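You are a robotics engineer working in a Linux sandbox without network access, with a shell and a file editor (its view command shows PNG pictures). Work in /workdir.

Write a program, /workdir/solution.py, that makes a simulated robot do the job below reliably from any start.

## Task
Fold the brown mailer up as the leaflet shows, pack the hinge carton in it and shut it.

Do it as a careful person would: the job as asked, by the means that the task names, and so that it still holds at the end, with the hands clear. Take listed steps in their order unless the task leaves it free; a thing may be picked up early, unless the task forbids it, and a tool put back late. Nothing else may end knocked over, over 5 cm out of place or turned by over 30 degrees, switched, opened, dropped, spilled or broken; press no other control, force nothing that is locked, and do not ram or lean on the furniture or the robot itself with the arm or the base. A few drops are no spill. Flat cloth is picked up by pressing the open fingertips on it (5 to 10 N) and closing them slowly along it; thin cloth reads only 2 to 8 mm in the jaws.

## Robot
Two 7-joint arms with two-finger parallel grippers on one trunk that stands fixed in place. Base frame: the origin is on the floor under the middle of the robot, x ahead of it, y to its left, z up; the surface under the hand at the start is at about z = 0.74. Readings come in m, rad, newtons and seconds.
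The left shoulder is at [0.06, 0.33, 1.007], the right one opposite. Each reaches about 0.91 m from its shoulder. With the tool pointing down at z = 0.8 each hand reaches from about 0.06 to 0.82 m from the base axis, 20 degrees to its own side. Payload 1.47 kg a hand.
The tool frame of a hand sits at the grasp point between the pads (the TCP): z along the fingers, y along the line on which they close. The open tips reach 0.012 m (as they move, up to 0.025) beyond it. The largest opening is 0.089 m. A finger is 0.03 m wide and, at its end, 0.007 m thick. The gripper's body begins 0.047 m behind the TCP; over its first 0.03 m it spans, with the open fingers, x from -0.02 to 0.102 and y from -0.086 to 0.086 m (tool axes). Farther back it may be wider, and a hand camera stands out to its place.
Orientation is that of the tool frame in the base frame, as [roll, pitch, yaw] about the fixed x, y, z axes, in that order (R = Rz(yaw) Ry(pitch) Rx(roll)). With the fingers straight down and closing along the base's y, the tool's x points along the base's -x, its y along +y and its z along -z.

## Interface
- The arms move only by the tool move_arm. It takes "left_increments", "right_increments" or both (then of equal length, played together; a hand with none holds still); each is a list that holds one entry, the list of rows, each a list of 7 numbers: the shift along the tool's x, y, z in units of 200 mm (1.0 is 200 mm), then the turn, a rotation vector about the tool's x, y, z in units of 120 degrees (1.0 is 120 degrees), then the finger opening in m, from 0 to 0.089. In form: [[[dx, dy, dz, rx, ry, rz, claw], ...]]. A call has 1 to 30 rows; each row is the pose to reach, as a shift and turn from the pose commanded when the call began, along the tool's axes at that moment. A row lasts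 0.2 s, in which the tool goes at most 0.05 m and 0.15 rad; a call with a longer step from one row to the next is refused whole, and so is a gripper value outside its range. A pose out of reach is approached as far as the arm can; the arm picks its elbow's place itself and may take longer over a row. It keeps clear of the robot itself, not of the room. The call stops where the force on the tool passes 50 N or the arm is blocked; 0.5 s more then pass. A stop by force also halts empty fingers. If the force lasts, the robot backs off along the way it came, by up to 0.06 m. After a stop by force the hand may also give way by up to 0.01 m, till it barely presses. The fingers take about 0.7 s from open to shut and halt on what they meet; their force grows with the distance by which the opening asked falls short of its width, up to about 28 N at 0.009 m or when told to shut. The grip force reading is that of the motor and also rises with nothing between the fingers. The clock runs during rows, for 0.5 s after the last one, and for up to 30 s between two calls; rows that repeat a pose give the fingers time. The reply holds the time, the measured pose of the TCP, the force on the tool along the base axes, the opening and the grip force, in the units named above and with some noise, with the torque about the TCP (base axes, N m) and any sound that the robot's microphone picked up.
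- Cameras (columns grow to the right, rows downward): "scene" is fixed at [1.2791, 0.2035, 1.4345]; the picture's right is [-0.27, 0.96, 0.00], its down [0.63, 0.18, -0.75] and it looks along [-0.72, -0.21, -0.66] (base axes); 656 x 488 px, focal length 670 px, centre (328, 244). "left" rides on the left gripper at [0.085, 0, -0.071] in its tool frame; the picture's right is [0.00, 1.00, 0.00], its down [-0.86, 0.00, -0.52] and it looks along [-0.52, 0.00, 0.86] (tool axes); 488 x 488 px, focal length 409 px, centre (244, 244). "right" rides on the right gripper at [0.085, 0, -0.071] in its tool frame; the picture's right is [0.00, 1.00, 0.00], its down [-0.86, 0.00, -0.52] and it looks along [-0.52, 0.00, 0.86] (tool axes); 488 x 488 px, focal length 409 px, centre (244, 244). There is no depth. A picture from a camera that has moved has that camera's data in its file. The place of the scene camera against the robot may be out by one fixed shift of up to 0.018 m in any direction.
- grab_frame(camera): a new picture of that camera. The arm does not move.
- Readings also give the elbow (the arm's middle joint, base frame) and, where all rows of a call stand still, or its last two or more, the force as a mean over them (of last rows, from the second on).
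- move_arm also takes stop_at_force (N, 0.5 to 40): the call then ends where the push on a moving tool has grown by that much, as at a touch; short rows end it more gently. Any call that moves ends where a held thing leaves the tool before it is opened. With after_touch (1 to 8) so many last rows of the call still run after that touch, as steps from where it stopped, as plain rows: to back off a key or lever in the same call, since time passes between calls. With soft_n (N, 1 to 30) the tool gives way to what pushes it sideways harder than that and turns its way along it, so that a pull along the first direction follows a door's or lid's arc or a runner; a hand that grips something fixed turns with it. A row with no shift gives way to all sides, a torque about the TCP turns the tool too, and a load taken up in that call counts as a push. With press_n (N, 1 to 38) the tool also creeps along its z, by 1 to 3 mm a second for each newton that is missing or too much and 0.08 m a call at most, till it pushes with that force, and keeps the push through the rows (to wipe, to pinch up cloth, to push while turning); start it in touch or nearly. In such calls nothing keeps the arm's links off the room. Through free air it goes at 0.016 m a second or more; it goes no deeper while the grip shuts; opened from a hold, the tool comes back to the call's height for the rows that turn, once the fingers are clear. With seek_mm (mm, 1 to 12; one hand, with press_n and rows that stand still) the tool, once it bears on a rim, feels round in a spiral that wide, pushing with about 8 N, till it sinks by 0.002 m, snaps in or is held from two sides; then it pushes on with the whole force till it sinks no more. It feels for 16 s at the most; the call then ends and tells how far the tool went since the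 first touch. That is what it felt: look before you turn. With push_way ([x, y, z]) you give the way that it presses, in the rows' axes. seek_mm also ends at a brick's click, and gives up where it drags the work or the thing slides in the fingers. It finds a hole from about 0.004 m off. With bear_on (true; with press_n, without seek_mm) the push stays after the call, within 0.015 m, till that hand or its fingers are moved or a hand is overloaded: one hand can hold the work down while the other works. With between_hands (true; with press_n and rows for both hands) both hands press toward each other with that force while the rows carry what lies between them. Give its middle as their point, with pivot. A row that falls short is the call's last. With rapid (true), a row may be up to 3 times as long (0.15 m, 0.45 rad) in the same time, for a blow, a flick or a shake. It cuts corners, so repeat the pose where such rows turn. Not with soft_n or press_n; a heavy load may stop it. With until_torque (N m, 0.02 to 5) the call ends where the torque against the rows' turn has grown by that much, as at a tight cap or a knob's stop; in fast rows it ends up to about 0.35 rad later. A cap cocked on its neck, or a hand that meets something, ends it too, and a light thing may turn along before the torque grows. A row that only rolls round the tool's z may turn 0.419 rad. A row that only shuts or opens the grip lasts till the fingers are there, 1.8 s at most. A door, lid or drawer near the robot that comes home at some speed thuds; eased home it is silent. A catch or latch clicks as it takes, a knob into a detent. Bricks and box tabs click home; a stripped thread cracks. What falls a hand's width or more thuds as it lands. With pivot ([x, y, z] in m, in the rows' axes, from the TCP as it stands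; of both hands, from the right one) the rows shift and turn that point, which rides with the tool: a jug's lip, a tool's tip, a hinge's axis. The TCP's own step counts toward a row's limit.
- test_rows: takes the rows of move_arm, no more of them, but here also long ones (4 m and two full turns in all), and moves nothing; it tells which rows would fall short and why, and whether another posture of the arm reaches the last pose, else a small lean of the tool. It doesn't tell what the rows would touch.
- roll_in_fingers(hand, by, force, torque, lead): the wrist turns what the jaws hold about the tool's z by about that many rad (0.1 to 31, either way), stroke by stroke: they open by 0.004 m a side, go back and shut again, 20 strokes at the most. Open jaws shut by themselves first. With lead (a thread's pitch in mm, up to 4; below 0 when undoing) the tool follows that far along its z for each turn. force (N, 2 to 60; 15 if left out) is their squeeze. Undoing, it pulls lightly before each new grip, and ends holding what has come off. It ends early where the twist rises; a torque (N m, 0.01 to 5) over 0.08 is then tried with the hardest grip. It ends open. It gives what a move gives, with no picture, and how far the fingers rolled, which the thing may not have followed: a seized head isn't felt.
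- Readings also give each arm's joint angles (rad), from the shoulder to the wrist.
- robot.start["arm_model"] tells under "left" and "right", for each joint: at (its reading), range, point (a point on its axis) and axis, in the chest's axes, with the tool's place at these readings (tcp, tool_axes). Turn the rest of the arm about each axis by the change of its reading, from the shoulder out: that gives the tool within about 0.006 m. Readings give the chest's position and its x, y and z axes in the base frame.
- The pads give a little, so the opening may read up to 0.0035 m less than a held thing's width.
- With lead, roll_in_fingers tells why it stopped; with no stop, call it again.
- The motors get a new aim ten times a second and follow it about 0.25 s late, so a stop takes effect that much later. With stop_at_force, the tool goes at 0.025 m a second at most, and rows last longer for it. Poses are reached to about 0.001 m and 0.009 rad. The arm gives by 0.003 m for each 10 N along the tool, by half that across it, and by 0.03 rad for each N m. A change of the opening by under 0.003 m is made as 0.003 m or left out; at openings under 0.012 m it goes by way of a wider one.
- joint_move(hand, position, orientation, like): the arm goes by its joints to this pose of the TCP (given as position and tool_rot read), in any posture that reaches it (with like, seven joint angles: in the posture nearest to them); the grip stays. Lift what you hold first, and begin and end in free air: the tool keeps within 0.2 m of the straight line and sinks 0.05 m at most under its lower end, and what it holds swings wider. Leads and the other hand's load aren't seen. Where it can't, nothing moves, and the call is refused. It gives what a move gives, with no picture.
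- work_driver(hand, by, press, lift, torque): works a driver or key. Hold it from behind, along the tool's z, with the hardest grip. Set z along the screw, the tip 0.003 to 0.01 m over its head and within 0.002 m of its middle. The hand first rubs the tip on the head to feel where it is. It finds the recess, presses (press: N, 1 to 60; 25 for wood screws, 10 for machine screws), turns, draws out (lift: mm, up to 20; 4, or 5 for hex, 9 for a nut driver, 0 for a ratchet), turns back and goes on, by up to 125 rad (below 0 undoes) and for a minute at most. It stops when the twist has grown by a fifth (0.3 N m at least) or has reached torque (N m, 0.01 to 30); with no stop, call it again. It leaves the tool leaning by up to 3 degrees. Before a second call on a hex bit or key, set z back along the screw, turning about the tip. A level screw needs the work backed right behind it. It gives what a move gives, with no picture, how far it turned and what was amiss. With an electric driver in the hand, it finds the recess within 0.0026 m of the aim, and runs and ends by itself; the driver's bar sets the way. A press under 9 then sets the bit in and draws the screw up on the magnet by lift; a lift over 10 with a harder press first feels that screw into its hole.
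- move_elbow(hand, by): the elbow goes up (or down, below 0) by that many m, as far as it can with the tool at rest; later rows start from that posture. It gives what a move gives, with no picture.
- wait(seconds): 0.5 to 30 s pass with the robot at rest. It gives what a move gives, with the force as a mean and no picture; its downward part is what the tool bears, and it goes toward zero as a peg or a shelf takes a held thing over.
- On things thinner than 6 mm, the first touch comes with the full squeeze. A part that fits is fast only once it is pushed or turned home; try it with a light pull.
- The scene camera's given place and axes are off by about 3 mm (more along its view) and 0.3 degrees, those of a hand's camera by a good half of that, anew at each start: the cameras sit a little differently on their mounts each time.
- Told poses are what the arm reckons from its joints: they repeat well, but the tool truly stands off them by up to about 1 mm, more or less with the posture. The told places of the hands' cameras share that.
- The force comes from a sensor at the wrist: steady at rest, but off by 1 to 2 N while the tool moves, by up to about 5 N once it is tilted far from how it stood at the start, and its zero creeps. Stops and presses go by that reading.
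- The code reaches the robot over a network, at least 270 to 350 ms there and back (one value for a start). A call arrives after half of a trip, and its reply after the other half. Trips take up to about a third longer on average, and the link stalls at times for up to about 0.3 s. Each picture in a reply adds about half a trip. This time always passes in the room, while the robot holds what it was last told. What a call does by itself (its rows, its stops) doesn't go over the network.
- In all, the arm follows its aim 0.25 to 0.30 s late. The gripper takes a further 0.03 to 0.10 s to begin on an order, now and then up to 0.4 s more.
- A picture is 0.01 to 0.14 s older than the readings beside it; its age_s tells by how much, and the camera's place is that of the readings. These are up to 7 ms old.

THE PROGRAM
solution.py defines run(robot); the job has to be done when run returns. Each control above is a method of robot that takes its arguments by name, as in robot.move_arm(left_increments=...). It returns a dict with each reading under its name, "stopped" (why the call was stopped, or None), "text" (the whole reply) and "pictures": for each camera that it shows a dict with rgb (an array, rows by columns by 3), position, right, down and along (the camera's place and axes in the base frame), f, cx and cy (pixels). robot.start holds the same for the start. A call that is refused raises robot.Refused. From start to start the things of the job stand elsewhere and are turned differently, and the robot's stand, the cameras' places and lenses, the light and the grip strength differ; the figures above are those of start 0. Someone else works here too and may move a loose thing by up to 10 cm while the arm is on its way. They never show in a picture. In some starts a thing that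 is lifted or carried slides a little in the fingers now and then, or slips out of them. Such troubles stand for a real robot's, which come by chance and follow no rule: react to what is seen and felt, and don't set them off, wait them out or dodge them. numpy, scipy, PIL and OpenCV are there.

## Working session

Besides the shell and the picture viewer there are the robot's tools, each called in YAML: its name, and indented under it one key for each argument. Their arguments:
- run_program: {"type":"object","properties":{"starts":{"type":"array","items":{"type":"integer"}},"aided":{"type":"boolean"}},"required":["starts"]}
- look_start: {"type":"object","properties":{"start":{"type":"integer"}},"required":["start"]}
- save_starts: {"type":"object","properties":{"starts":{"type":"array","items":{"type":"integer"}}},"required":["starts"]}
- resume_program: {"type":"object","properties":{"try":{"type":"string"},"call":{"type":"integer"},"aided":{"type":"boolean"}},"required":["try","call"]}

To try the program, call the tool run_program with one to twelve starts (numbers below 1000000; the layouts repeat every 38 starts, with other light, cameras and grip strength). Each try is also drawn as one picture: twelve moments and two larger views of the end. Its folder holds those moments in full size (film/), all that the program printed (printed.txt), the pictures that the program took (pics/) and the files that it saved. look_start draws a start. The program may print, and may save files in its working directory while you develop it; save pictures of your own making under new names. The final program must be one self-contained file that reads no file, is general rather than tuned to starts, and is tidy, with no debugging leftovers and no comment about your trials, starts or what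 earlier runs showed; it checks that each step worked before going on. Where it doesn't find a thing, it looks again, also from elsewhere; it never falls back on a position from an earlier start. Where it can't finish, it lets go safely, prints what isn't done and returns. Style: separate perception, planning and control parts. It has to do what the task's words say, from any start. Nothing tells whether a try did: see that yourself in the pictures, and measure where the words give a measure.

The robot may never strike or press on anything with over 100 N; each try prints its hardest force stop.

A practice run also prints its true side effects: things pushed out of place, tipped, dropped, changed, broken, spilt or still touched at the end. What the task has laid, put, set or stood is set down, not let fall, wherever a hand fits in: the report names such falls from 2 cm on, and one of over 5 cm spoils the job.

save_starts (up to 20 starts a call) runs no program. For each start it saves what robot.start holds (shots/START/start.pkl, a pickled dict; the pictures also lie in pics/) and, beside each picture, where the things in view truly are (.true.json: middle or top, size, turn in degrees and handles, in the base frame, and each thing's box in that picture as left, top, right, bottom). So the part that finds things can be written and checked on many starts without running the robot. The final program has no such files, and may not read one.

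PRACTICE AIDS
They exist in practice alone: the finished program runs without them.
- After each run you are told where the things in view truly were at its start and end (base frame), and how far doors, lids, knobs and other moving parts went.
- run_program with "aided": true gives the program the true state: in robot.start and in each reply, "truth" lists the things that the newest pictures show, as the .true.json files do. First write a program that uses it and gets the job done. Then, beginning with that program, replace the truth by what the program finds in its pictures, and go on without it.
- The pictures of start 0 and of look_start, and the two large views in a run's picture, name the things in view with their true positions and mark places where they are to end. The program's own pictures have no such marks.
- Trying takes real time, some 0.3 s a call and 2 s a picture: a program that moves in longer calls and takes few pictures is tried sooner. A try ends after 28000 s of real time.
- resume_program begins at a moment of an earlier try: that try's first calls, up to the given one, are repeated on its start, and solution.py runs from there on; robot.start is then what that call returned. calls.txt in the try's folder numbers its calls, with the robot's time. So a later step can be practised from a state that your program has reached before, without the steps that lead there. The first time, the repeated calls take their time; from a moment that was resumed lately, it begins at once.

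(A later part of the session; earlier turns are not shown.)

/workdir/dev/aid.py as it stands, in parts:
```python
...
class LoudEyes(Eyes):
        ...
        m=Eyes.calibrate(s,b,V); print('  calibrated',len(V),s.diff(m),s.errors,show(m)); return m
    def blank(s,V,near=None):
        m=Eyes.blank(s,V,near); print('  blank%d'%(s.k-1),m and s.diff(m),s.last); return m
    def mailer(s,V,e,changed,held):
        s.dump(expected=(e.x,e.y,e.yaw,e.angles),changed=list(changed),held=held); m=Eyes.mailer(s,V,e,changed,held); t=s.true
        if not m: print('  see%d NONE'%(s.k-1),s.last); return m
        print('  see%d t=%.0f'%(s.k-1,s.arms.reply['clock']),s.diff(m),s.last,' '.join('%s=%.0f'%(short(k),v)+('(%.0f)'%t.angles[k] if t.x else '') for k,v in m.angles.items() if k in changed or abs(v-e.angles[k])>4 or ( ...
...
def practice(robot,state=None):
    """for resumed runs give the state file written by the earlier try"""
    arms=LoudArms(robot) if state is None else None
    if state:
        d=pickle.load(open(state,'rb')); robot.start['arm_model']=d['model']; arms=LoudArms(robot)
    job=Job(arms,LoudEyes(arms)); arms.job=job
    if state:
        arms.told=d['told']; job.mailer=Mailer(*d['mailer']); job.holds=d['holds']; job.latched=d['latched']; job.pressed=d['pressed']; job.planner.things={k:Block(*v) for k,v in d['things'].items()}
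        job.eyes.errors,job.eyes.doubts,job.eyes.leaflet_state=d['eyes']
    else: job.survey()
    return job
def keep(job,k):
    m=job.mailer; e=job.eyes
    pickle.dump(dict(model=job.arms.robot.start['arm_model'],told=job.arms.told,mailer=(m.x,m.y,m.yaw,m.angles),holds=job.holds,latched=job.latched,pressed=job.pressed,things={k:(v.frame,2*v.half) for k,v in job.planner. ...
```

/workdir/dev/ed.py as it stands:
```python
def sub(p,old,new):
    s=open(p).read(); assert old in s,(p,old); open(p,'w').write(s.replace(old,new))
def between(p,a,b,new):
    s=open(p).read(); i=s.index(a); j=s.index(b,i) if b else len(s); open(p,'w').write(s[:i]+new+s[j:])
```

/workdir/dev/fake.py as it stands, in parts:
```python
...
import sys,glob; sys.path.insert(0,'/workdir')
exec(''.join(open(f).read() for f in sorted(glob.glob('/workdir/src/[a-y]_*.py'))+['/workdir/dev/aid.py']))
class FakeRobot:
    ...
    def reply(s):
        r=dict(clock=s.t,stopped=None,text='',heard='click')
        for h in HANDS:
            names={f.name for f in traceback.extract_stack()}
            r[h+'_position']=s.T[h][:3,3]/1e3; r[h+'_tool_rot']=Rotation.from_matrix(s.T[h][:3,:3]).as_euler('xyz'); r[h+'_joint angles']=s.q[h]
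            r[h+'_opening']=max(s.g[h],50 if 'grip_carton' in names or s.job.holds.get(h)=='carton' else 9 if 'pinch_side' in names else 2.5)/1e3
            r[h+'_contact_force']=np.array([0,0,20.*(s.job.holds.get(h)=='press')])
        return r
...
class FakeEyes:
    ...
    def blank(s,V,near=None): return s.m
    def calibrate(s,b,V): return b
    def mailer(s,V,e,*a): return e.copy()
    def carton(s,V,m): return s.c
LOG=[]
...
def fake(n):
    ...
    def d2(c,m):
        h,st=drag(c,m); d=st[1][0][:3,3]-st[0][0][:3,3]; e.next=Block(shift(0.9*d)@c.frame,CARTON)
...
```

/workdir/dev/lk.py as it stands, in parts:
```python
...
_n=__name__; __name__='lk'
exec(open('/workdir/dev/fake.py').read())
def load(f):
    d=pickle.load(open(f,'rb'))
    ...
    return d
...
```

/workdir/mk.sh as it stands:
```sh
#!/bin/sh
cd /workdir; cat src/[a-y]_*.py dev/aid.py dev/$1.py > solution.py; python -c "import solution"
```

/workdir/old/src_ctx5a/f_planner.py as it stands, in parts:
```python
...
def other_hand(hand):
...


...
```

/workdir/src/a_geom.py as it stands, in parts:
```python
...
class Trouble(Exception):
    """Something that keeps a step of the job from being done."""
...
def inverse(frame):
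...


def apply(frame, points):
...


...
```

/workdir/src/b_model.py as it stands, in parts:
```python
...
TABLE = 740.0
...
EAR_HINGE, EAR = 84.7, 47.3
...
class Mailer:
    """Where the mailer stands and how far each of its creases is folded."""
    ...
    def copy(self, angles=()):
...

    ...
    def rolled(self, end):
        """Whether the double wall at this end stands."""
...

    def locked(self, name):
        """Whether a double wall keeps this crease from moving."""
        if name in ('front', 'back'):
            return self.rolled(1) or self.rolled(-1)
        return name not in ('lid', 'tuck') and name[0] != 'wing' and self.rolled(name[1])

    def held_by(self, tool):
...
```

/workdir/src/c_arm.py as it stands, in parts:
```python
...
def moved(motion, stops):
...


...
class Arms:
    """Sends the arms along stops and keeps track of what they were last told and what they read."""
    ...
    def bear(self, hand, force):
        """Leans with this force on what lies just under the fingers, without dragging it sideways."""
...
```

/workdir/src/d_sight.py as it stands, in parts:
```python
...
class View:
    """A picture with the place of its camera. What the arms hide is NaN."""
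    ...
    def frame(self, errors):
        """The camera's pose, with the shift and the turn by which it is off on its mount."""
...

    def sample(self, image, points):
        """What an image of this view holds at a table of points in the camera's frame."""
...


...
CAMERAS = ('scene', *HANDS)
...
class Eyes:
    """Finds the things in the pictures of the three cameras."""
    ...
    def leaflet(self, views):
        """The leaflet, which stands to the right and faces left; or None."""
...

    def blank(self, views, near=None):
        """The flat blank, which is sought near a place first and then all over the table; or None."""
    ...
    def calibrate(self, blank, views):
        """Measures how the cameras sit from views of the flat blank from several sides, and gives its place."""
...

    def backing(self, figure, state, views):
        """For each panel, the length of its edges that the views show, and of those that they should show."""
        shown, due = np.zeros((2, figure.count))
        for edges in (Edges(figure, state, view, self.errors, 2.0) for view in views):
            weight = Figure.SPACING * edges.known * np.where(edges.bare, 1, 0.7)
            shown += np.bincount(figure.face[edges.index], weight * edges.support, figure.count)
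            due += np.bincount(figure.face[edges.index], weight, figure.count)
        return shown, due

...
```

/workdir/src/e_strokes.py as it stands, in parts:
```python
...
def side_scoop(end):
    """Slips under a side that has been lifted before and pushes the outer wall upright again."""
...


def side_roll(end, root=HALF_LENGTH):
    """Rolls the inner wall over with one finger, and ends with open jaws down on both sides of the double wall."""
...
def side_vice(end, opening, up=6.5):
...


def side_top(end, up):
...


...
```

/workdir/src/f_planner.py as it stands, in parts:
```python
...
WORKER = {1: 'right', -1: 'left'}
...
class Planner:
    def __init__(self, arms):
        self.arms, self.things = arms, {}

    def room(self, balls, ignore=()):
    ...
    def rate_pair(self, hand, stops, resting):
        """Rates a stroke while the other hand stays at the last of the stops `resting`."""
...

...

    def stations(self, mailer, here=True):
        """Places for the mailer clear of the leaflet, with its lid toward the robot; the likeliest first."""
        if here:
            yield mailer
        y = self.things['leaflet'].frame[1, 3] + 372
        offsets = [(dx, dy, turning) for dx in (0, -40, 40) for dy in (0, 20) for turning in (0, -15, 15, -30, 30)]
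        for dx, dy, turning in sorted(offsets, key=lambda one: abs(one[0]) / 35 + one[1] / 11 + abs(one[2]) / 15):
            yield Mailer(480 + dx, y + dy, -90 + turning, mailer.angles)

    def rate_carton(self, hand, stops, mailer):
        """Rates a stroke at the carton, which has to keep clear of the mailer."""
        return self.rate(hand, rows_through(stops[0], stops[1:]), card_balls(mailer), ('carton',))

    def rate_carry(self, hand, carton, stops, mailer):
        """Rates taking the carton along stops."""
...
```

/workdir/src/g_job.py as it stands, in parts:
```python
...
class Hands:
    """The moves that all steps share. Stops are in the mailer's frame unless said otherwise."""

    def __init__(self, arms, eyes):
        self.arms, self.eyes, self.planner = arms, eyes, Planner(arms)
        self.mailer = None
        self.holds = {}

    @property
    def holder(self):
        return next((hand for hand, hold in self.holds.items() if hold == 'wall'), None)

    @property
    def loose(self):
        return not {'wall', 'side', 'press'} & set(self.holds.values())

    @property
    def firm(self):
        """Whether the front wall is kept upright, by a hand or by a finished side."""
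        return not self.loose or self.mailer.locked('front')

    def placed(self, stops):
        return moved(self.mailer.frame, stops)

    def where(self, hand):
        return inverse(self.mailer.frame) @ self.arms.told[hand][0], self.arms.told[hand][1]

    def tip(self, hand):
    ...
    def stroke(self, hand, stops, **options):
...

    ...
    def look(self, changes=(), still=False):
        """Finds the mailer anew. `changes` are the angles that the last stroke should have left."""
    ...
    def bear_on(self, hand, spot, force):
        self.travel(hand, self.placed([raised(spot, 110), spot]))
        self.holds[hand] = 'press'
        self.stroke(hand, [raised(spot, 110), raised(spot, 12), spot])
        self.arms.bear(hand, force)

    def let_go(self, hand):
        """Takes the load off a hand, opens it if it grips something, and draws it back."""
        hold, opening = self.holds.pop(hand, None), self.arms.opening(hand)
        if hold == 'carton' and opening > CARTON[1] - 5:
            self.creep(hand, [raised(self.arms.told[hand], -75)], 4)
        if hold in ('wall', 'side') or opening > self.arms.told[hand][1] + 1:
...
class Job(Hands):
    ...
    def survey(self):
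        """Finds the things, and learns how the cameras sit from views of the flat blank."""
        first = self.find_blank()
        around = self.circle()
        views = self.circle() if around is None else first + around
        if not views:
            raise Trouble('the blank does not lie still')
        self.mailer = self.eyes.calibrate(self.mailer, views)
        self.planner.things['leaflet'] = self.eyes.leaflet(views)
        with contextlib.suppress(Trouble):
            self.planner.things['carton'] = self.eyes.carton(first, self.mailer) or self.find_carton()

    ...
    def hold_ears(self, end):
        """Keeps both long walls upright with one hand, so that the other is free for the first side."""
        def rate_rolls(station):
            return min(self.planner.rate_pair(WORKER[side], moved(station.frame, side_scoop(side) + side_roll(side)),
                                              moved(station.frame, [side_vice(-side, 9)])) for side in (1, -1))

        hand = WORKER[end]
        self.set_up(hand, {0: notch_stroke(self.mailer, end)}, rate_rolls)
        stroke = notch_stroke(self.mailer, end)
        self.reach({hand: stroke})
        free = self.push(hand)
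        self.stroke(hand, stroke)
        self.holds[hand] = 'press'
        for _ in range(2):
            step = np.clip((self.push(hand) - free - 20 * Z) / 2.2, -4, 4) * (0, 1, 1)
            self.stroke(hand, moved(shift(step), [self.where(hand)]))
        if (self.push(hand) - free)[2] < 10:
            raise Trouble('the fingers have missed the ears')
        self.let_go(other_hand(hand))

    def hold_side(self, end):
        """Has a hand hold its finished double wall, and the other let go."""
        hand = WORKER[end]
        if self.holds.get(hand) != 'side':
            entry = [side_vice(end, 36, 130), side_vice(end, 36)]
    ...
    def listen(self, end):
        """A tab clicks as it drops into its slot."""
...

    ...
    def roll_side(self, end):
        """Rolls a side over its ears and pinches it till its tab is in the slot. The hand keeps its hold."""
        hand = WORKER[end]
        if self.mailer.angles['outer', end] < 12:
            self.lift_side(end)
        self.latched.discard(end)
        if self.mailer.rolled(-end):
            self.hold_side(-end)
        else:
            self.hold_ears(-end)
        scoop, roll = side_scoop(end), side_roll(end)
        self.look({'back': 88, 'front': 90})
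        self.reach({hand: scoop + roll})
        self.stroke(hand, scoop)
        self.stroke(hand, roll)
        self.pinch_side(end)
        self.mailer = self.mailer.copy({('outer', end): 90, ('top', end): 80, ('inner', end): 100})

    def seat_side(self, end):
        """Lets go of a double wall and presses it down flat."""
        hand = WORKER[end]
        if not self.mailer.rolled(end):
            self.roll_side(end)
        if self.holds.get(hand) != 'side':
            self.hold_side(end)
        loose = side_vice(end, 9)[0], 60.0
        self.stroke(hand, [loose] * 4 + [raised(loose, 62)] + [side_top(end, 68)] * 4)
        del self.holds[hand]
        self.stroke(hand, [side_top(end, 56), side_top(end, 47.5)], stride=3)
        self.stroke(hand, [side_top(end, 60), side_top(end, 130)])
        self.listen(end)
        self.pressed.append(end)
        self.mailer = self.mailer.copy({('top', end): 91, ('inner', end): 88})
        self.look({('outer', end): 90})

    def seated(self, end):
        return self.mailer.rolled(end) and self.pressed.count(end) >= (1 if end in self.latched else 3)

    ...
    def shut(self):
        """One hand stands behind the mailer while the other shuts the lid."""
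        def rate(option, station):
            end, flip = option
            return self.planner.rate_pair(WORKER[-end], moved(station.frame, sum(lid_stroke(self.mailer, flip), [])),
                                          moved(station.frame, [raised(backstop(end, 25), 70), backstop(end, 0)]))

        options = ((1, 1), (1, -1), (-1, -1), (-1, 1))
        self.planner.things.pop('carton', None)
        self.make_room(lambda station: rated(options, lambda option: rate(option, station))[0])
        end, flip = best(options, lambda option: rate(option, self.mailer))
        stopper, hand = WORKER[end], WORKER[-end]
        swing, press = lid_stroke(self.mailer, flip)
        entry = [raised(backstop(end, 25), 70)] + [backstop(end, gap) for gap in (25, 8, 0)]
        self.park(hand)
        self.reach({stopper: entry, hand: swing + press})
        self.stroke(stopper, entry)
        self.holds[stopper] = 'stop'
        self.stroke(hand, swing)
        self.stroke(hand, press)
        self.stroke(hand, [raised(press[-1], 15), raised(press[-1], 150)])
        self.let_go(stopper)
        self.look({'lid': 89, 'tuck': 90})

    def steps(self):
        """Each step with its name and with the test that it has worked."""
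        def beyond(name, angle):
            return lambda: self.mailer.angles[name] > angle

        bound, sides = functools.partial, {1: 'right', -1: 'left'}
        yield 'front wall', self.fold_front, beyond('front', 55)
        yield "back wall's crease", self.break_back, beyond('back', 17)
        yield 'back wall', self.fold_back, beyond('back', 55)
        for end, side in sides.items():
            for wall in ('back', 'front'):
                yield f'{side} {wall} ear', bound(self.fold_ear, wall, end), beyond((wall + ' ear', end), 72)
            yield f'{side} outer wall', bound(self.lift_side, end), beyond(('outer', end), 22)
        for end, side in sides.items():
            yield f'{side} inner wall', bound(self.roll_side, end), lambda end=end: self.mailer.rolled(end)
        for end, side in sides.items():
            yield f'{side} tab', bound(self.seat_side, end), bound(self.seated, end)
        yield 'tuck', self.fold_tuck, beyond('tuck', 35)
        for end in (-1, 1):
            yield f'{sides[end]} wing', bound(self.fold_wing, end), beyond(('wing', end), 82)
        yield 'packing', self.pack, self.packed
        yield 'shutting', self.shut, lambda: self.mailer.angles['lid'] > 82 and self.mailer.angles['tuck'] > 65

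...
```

```bash
cd /workdir && cp -r src old/src_ctx8 && cat > /tmp/e.py <<'EOF'
exec(open('/workdir/dev/ed.py').read())
S='/workdir/src/'
sub(S+'d_sight.py','''    def backing(self, figure, state, views):''','''    def rim(self, views):
        """The y of the table's left edge, where its top gives way to the darker room; infinite if none is in sight."""
        ys = self.leaflet_state[1] + np.arange(250, 600, 2.0)
        grid = np.dstack(np.broadcast_arrays(np.arange(300, 800, 8.0)[:, None], ys, TABLE))
        drops = []
        for view in views:
            points = apply(inverse(view.frame(self.errors)), grid)
            light = np.log(view.sample(view.colour, points).mean(axis=2) + 10) + 0 * view.sample(view.tints['brown'], points)
            drops.append(np.clip(light[:, :-4] - light[:, 4:], -0.4, 0.4))
        drops = np.vstack(drops)
        drop = np.nansum(drops, axis=0) / (np.isfinite(drops).sum(axis=0) + 20)
        return ys[2 + drop.argmax()] if drop.max() > 0.1 else np.inf

    def backing(self, figure, state, views):''')
EOF
python /tmp/e.py && cat > dev/p9.py <<'EOF'
"""rim on the start pictures"""
exec(open('/workdir/dev/lk.py').read())
import inspect
for n in map(int,sys.argv[1:]):
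    s=pickle.load(open('shots/%d/start.pkl'%n,'rb')); a=Arms(type('R',(),{'start':s}))
    V=[View(c,s['pictures'][c],a) for c in CAMERAS]; e=Eyes(a); e.leaflet(V); b=e.calibrate(e.blank(V),V); e.leaflet(V); foot=e.leaflet_state[1]
    ys = foot + np.arange(250, 600, 2.0); out=[]
    for xs in (np.arange(300,800,8.),np.arange(300,500,8.),np.arange(650,850,8.)):
        grid = np.dstack(np.broadcast_arrays(xs[:, None], ys, TABLE)); drops=[]
        for view in V:
            points = apply(inverse(view.frame(e.errors)), grid)
            light = np.log(view.sample(view.colour, points).mean(axis=2) + 10) + 0 * view.sample(view.tints['brown'], points)
            drops.append(np.clip(light[:, :-4] - light[:, 4:], -0.4, 0.4))
        drops = np.vstack(drops); drop = np.nansum(drops, axis=0) / (np.isfinite(drops).sum(axis=0) + 20); k=drop.argmax(); d2=drop.copy(); d2[max(0,k-8):k+9]=0
        out.append('%.0f (%.2f/%.2f)'%(ys[2+k]-foot,drop[k],d2.max()))
    print(n,'foot %.0f rim %.0f'%(foot,e.rim(V)),*out,flush=True)
EOF
(OMP_NUM_THREADS=1 python dev/p9.py $(seq 0 18) > /tmp/a.txt 2>&1 &  OMP_NUM_THREADS=1 python dev/p9.py $(seq 19 37) > /tmp/b.txt 2>&1; wait); cat /tmp/a.txt /tmp/b.txt
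```

```text
0 foot -203 rim 187 390 (0.34/0.02) 390 (0.27/0.02) 390 (0.29/0.02)
1 foot -55 rim 341 396 (0.23/0.02) 396 (0.25/0.03) 396 (0.27/0.01)
2 foot -252 rim 140 392 (0.34/0.04) 390 (0.27/0.09) 390 (0.29/0.01)
3 foot -294 rim 88 382 (0.34/0.02) 382 (0.27/0.02) 382 (0.28/0.03)
4 foot -134 rim 238 372 (0.34/0.01) 372 (0.28/0.02) 370 (0.28/0.02)
5 foot -97 rim 289 386 (0.30/0.01) 386 (0.19/0.03) 386 (0.26/0.02)
6 foot -195 rim 193 388 (0.29/0.01) 384 (0.27/0.03) 388 (0.25/0.03)
7 foot -205 rim 187 392 (0.34/0.01) 390 (0.27/0.03) 390 (0.28/0.03)
8 foot -102 rim 292 394 (0.32/0.03) 390 (0.27/0.02) 396 (0.26/0.06)
9 foot -197 rim 193 390 (0.23/0.04) 384 (0.27/0.07) 390 (0.20/0.03)
10 foot -203 rim 191 394 (0.23/0.03) 396 (0.14/0.03) 390 (0.28/0.03)
11 foot -53 rim 341 394 (0.24/0.04) 388 (0.27/0.02) 396 (0.23/0.03)
12 foot -104 rim 288 392 (0.34/0.01) 392 (0.28/0.02) 392 (0.29/0.03)
13 foot -201 rim 189 390 (0.34/0.02) 390 (0.28/0.03) 390 (0.28/0.03)
14 foot -51 rim 343 394 (0.27/0.02) 394 (0.28/0.05) 394 (0.28/0.02)
15 foot -154 rim 240 394 (0.34/0.02) 394 (0.28/0.01) 390 (0.29/0.07)
16 foot -203 rim 189 392 (0.34/0.01) 390 (0.27/0.02) 392 (0.27/0.01)
17 foot -203 rim 187 390 (0.35/0.01) 390 (0.28/0.02) 390 (0.29/0.03)
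18 foot -153 rim 237 390 (0.34/0.02) 390 (0.28/0.04) 390 (0.23/0.02)
19 foot -104 rim 286 390 (0.34/0.02) 390 (0.28/0.02) 390 (0.27/0.02)
20 foot -204 rim 186 390 (0.34/0.01) 390 (0.27/0.02) 390 (0.29/0.02)
21 foot -104 rim 286 390 (0.34/0.01) 390 (0.28/0.03) 390 (0.25/0.02)
22 foot -202 rim 192 394 (0.28/0.02) 394 (0.26/0.05) 388 (0.22/0.02)
23 foot -201 rim 193 394 (0.34/0.03) 390 (0.27/0.02) 394 (0.28/0.07)
24 foot -204 rim 186 390 (0.34/0.01) 390 (0.28/0.02) 390 (0.29/0.01)
25 foot -100 rim 292 392 (0.26/0.02) 388 (0.26/0.05) 390 (0.29/0.01)
26 foot -199 rim 195 394 (0.28/0.02) 392 (0.21/0.04) 388 (0.29/0.01)
27 foot -150 rim 240 390 (0.34/0.02) 388 (0.26/0.01) 388 (0.27/0.03)
28 foot -251 rim 139 390 (0.34/0.01) 390 (0.27/0.02) 390 (0.24/0.02)
29 foot -153 rim 237 390 (0.34/0.02) 390 (0.28/0.03) 390 (0.29/0.03)
30 foot -203 rim 189 392 (0.34/0.02) 390 (0.27/0.04) 392 (0.27/0.02)
31 foot -146 rim 240 386 (0.34/0.02) 384 (0.25/0.03) 382 (0.29/0.03)
32 foot -52 rim 338 390 (0.34/0.01) 390 (0.25/0.01) 390 (0.29/0.04)
33 foot -252 rim 142 394 (0.29/0.01) 390 (0.20/0.03) 394 (0.25/0.02)
34 foot -53 rim 341 394 (0.34/0.01) 394 (0.28/0.02) 390 (0.28/0.02)
35 foot -202 rim 192 394 (0.34/0.03) 390 (0.27/0.02) 394 (0.28/0.06)
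36 foot -247 rim 137 384 (0.34/0.01) 382 (0.27/0.01) 384 (0.29/0.02)
37 foot -298 rim 92 390 (0.23/0.02) 390 (0.16/0.04) 384 (0.22/0.02)
```

```bash
cd /workdir && cat > /tmp/e.py <<'EOF'
exec(open('/workdir/dev/ed.py').read())
S='/workdir/src/'
between(S+'d_sight.py','''        drops = []
        for view in views:''','''    def backing(''','''        drops = []
        for view in views:
            points = apply(inverse(view.frame(self.errors)), grid)
            light = np.log(view.sample(view.colour, points).mean(axis=2) + 10)
            light[np.isnan(view.sample(view.tints['brown'], points))] = np.nan
            drops.append(light[:, :-2] - light[:, 2:])
        drops = np.vstack(drops)
        drop = np.convolve(np.nansum(drops, axis=0) / (np.isfinite(drops).sum(axis=0) + 20), (0.5, 1, 0.5), 'same')
        return ys[1 + drop.argmax()] if drop.max() > 0.15 else np.inf

''')
sub(S+'f_planner.py',"self.arms, self.things = arms, {}","self.arms, self.things = arms, {}\n        self.rim = np.inf")
between(S+'f_planner.py',"    def stations(","    def rate_carton(",'''    def stations(self, mailer, here=True):
        """Places for the mailer between the leaflet and the table's edge, lid toward the robot; the likeliest first."""
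        if here:
            yield mailer
        y = min(self.things['leaflet'].frame[1, 3] + 372, self.rim - 103)
        offsets = [(dx, dy, turning) for dx in (0, -40, 40) for dy in (0, 10, 25) for turning in (0, -15, 15, -30, 30)]
        for dx, dy, turning in sorted(offsets, key=lambda one: abs(one[0]) / 35 + one[1] / 11 + abs(one[2]) / 15):
            yield Mailer(480 + dx, y + dy, -90 + turning, mailer.angles)

    def rate_support(self, mailer):
        """Rates how well the table bears a press on the left end of the mailer."""
        return (self.rim - apply(mailer.frame, (-EAR_HINGE, 5, 0))[1] - 5) / 10

''')
sub(S+'g_job.py',"""        self.planner.things['leaflet'] = self.eyes.leaflet(views)
        with""","""        self.planner.things['leaflet'], self.planner.rim = self.eyes.leaflet(views), self.eyes.rim(views)
        with""")
sub(S+'g_job.py','''            return min(self.planner.rate_pair(WORKER[side], moved(station.frame, side_scoop(side) + side_roll(side)),
                                              moved(station.frame, [side_vice(-side, 9)])) for side in (1, -1))
''','''            return min(self.planner.rate_support(station),
                       *(self.planner.rate_pair(WORKER[side], moved(station.frame, side_scoop(side) + side_roll(side)),
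                                                moved(station.frame, [side_vice(-side, 9)])) for side in (1, -1)))
''')
sub(S+'g_job.py','''        self.let_go(other_hand(hand))

    def hold_side''','''        self.let_go(other_hand(hand))
        self.look({'back': 88, 'front': 90})
        if self.mailer.angles['back'] < 76:
            raise Trouble('the ears have slipped from under the fingers')

    def hold_side''')
sub(S+'g_job.py','''            self.hold_side(-end)
        else:
            self.hold_ears(-end)
        scoop, roll = side_scoop(end), side_roll(end)
        self.look({'back': 88, 'front': 90})
''','''            self.hold_side(-end)
            self.look({'back': 85})
        else:
            self.hold_ears(-end)
        scoop, roll = side_scoop(end), side_roll(end)
''')
sub(S+'g_job.py','''        del self.holds[hand]
        self.stroke(hand, [side_top(end, 56), side_top(end, 47.5)], stride=3)
        self.stroke(hand, [side_top(end, 60), side_top(end, 130)])
        self.listen(end)
        self.pressed.append(end)
        self.mailer = self.mailer.copy({('top', end): 91, ('inner', end): 88})
''','''        self.holds[hand] = 'press'
        self.stroke(hand, [side_top(end, 59)], stride=3)
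        self.arms.bear(hand, 20)
        self.stroke(hand, [side_top(end, 60), side_top(end, 130)])
        del self.holds[hand]
        self.listen(end)
        self.pressed.append(end)
        self.mailer = self.mailer.copy({'front': 89, 'back': 89, ('top', end): 91, ('inner', end): 88})
''')
sub(S+'g_job.py',"(1 if end in self.latched else 3)","(1 if end in self.latched else 2)")
sub(S+'g_job.py',"""        self.look({'lid': 89, 'tuck': 90})""","""        self.mailer = self.mailer.copy({'tuck': 89})
        self.look({'lid': 89})""")
sub(S+'g_job.py',"lambda: self.mailer.angles['lid'] > 82 and self.mailer.angles['tuck'] > 65","lambda: self.mailer.shut")
sub(S+'b_model.py','''    def locked(self, name):
        """Whether a double wall keeps this crease from moving."""
        if name in ('front', 'back'):
            return self.rolled(1) or self.rolled(-1)
        return name not in ('lid', 'tuck') and name[0] != 'wing' and self.rolled(name[1])
''','''    @property
    def shut(self):
        return self.angles['lid'] > 82

    def locked(self, name):
        """Whether a double wall or the shut lid keeps this crease from moving."""
        if name in ('front', 'back'):
            return self.rolled(1) or self.rolled(-1)
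        if name == 'tuck' or name[0] == 'wing':
            return self.shut
        return name != 'lid' and self.rolled(name[1])
''')
sub('/workdir/dev/fake.py',"    def calibrate(s,b,V): return b\n","    def calibrate(s,b,V): return b\n    def rim(s,V): return 50*round((s.leaflet(V).frame[1,3]+82+385+10)/50)-10\n")
sub('/workdir/dev/aid.py',"job.eyes.errors,job.eyes.doubts,job.eyes.leaflet_state=d['eyes']","job.eyes.errors,job.eyes.doubts,job.eyes.leaflet_state=d['eyes']; job.planner.rim=d['rim']")
sub('/workdir/dev/aid.py',"clock=job.arms.reply['clock'])","rim=job.planner.rim,clock=job.arms.reply['clock'])")
sub('/workdir/dev/aid.py',"    def blank(s,V,near=None):\n        m=Eyes","    def rim(s,V):\n        r=Eyes.rim(s,V); print('  rim %.0f foot %.0f'%(r,s.leaflet_state[1])); return r\n    def blank(s,V,near=None):\n        m=Eyes")
EOF
python /tmp/e.py && cat > dev/p9.py <<'EOF'
"""rim on the start pictures"""
exec(open('/workdir/dev/lk.py').read())
for n in map(int,sys.argv[1:]):
    s=pickle.load(open('shots/%d/start.pkl'%n,'rb')); a=Arms(type('R',(),{'start':s}))
    V=[View(c,s['pictures'][c],a) for c in CAMERAS]; e=Eyes(a); e.leaflet(V); b=e.calibrate(e.blank(V),V); e.leaflet(V); foot=e.leaflet_state[1]
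    print(n,'%.0f/%.0f;'%(e.rim(V),FakeEyes(n).rim(V)),end=' ',flush=True)
EOF
(OMP_NUM_THREADS=1 python dev/p9.py $(seq 0 18) > /tmp/a.txt 2>&1 &  OMP_NUM_THREADS=1 python dev/p9.py $(seq 19 37) > /tmp/b.txt 2>&1; wait); cat /tmp/a.txt /tmp/b.txt
```

```text
0 189/190; 1 339/340; 2 140/140; 3 90/90; 4 238/240; 5 289/290; 6 191/190; 7 187/190; 8 290/290; 9 191/190; 10 191/190; 11 339/340; 12 290/340; 13 191/190; 14 343/340; 15 238/240; 16 189/190; 17 189/190; 18 239/240; 19 288/290; 20 188/190; 21 288/290; 22 190/190; 23 191/190; 24 188/190; 25 290/290; 26 193/190; 27 240/240; 28 141/140; 29 239/240; 30 189/190; 31 240/240; 32 340/340; 33 140/140; 34 339/340; 35 190/190; 36 139/140; 37 90/90; 
```

```bash
cd /workdir && (OMP_NUM_THREADS=1 timeout 570 python dev/fake.py 4 3 36 31 0 11 > /tmp/a.txt 2>&1 &  OMP_NUM_THREADS=1 timeout 570 python dev/fake.py 37 1 2 5 14 32 > /tmp/b.txt 2>&1; wait); cat /tmp/a.txt /tmp/b.txt
```

```text
survey t=16 ['outlook:0.55'] [] 4 t=504 jumps 66 cpu 9 0(533, 128, -2) 1(480, 137, -75) 3(480, 137, -90) 16['drag l lean 30 [-122.   44.]']
survey t=16 [] [] 3 t=518 jumps 68 cpu 10 0(590, -43, -10) 1(480, -13, -90) 3(520, -13, -105) 16(480, -13, -90)['drag r lean 30 [-67. 111.]', 'drag l lean 30 [-45.  75.]']
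survey t=16 [] [] 36 t=514 jumps 68 cpu 8 0(581, 5, -5) 1(480, 37, -90) 3(480, 47, -90) 9(480, 37, -90) 16['drag r lean 30 [-57. 117.]', 'drag r lean 30 [-40.  83.]']
survey t=15 ['outlook:-inf'] [] 31 t=523 jumps 70 cpu 17 0(615, 117, -9) 1(480, 137, -105) 2(480, 137, -90) 16['drag r lean 60 [-16.  53.]', 'drag r lean 60 [-93.  91.]', 'drag l lean 30 [-93.  91.]']
survey t=16 [] [] 0 t=522 jumps 70 cpu 9 0(587, 49, -4) 1(480, 81, -90) 3(480, 91, -90) 16['drag r lean 45 [-92.  91.]', 'drag r lean 30 [-92.  91.]', 'drag r lean 30 [-70.  69.]']
survey t=14 ['outlook:-inf', 'outlook:0.38'] [] 11 t=523 jumps 69 cpu 13 0(536, 232, 28) 1(520, 231, -90) 2(480, 231, -60) 3(480, 241, -90) 16['drag l lean 45 [-88.  95.]', 'drag l lean 30 [-82.  95.]']
survey t=17 [] [] 37 t=517 jumps 68 cpu 9 0(580, -28, -31) 1(480, -14, -90) 3(480, -4, -90) 9(480, -14, -90) 16['drag r lean 30 [-111.   68.]', 'drag l lean 30 [-80.  49.]']
survey t=12 ['outlook:-inf', 'outlook:-inf'] [] 1 t=499 jumps 62 cpu 10 0(656, 236, -24) 1(480, 231, -90) 2(480, 231, -60) 3(480, 231, -90) 16['drag l lean 30 [-80. 103.]']
survey t=16 ['outlook:0.62'] [] 2 t=512 jumps 66 cpu 9 0(612, 33, -6) 1(480, 31, -90) 3(480, 41, -90) 16['drag r lean 45 [-106.   75.]', 'drag l lean 30 [-106.   75.]']
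survey t=16 ['outlook:0.05'] [] 5 t=513 jumps 69 cpu 9 0(514, 163, -28) 1(480, 187, -90) 2(480, 187, -75) 3(480, 187, -105) 16['drag r lean 30 [-92.  92.]']
survey t=12 ['outlook:-inf', 'outlook:-inf'] [] 14 t=501 jumps 62 cpu 9 0(636, 238, -16) 1(480, 231, -105) 2(480, 231, -60) 3(480, 231, -90) 16['drag l lean 30 [-81. 102.]']
survey t=12 ['outlook:-inf', 'outlook:-inf'] [] 32 t=518 jumps 67 cpu 13 0(635, 216, -8) 1(480, 231, -105) 2(480, 231, -60) 3(480, 231, -90) 16['drag r lean 50 [-94.  90.]', 'drag l lean 30 [-94.  90.]']
```

```bash
cd /workdir && ./mk.sh e18
```

```text
(no output)
```

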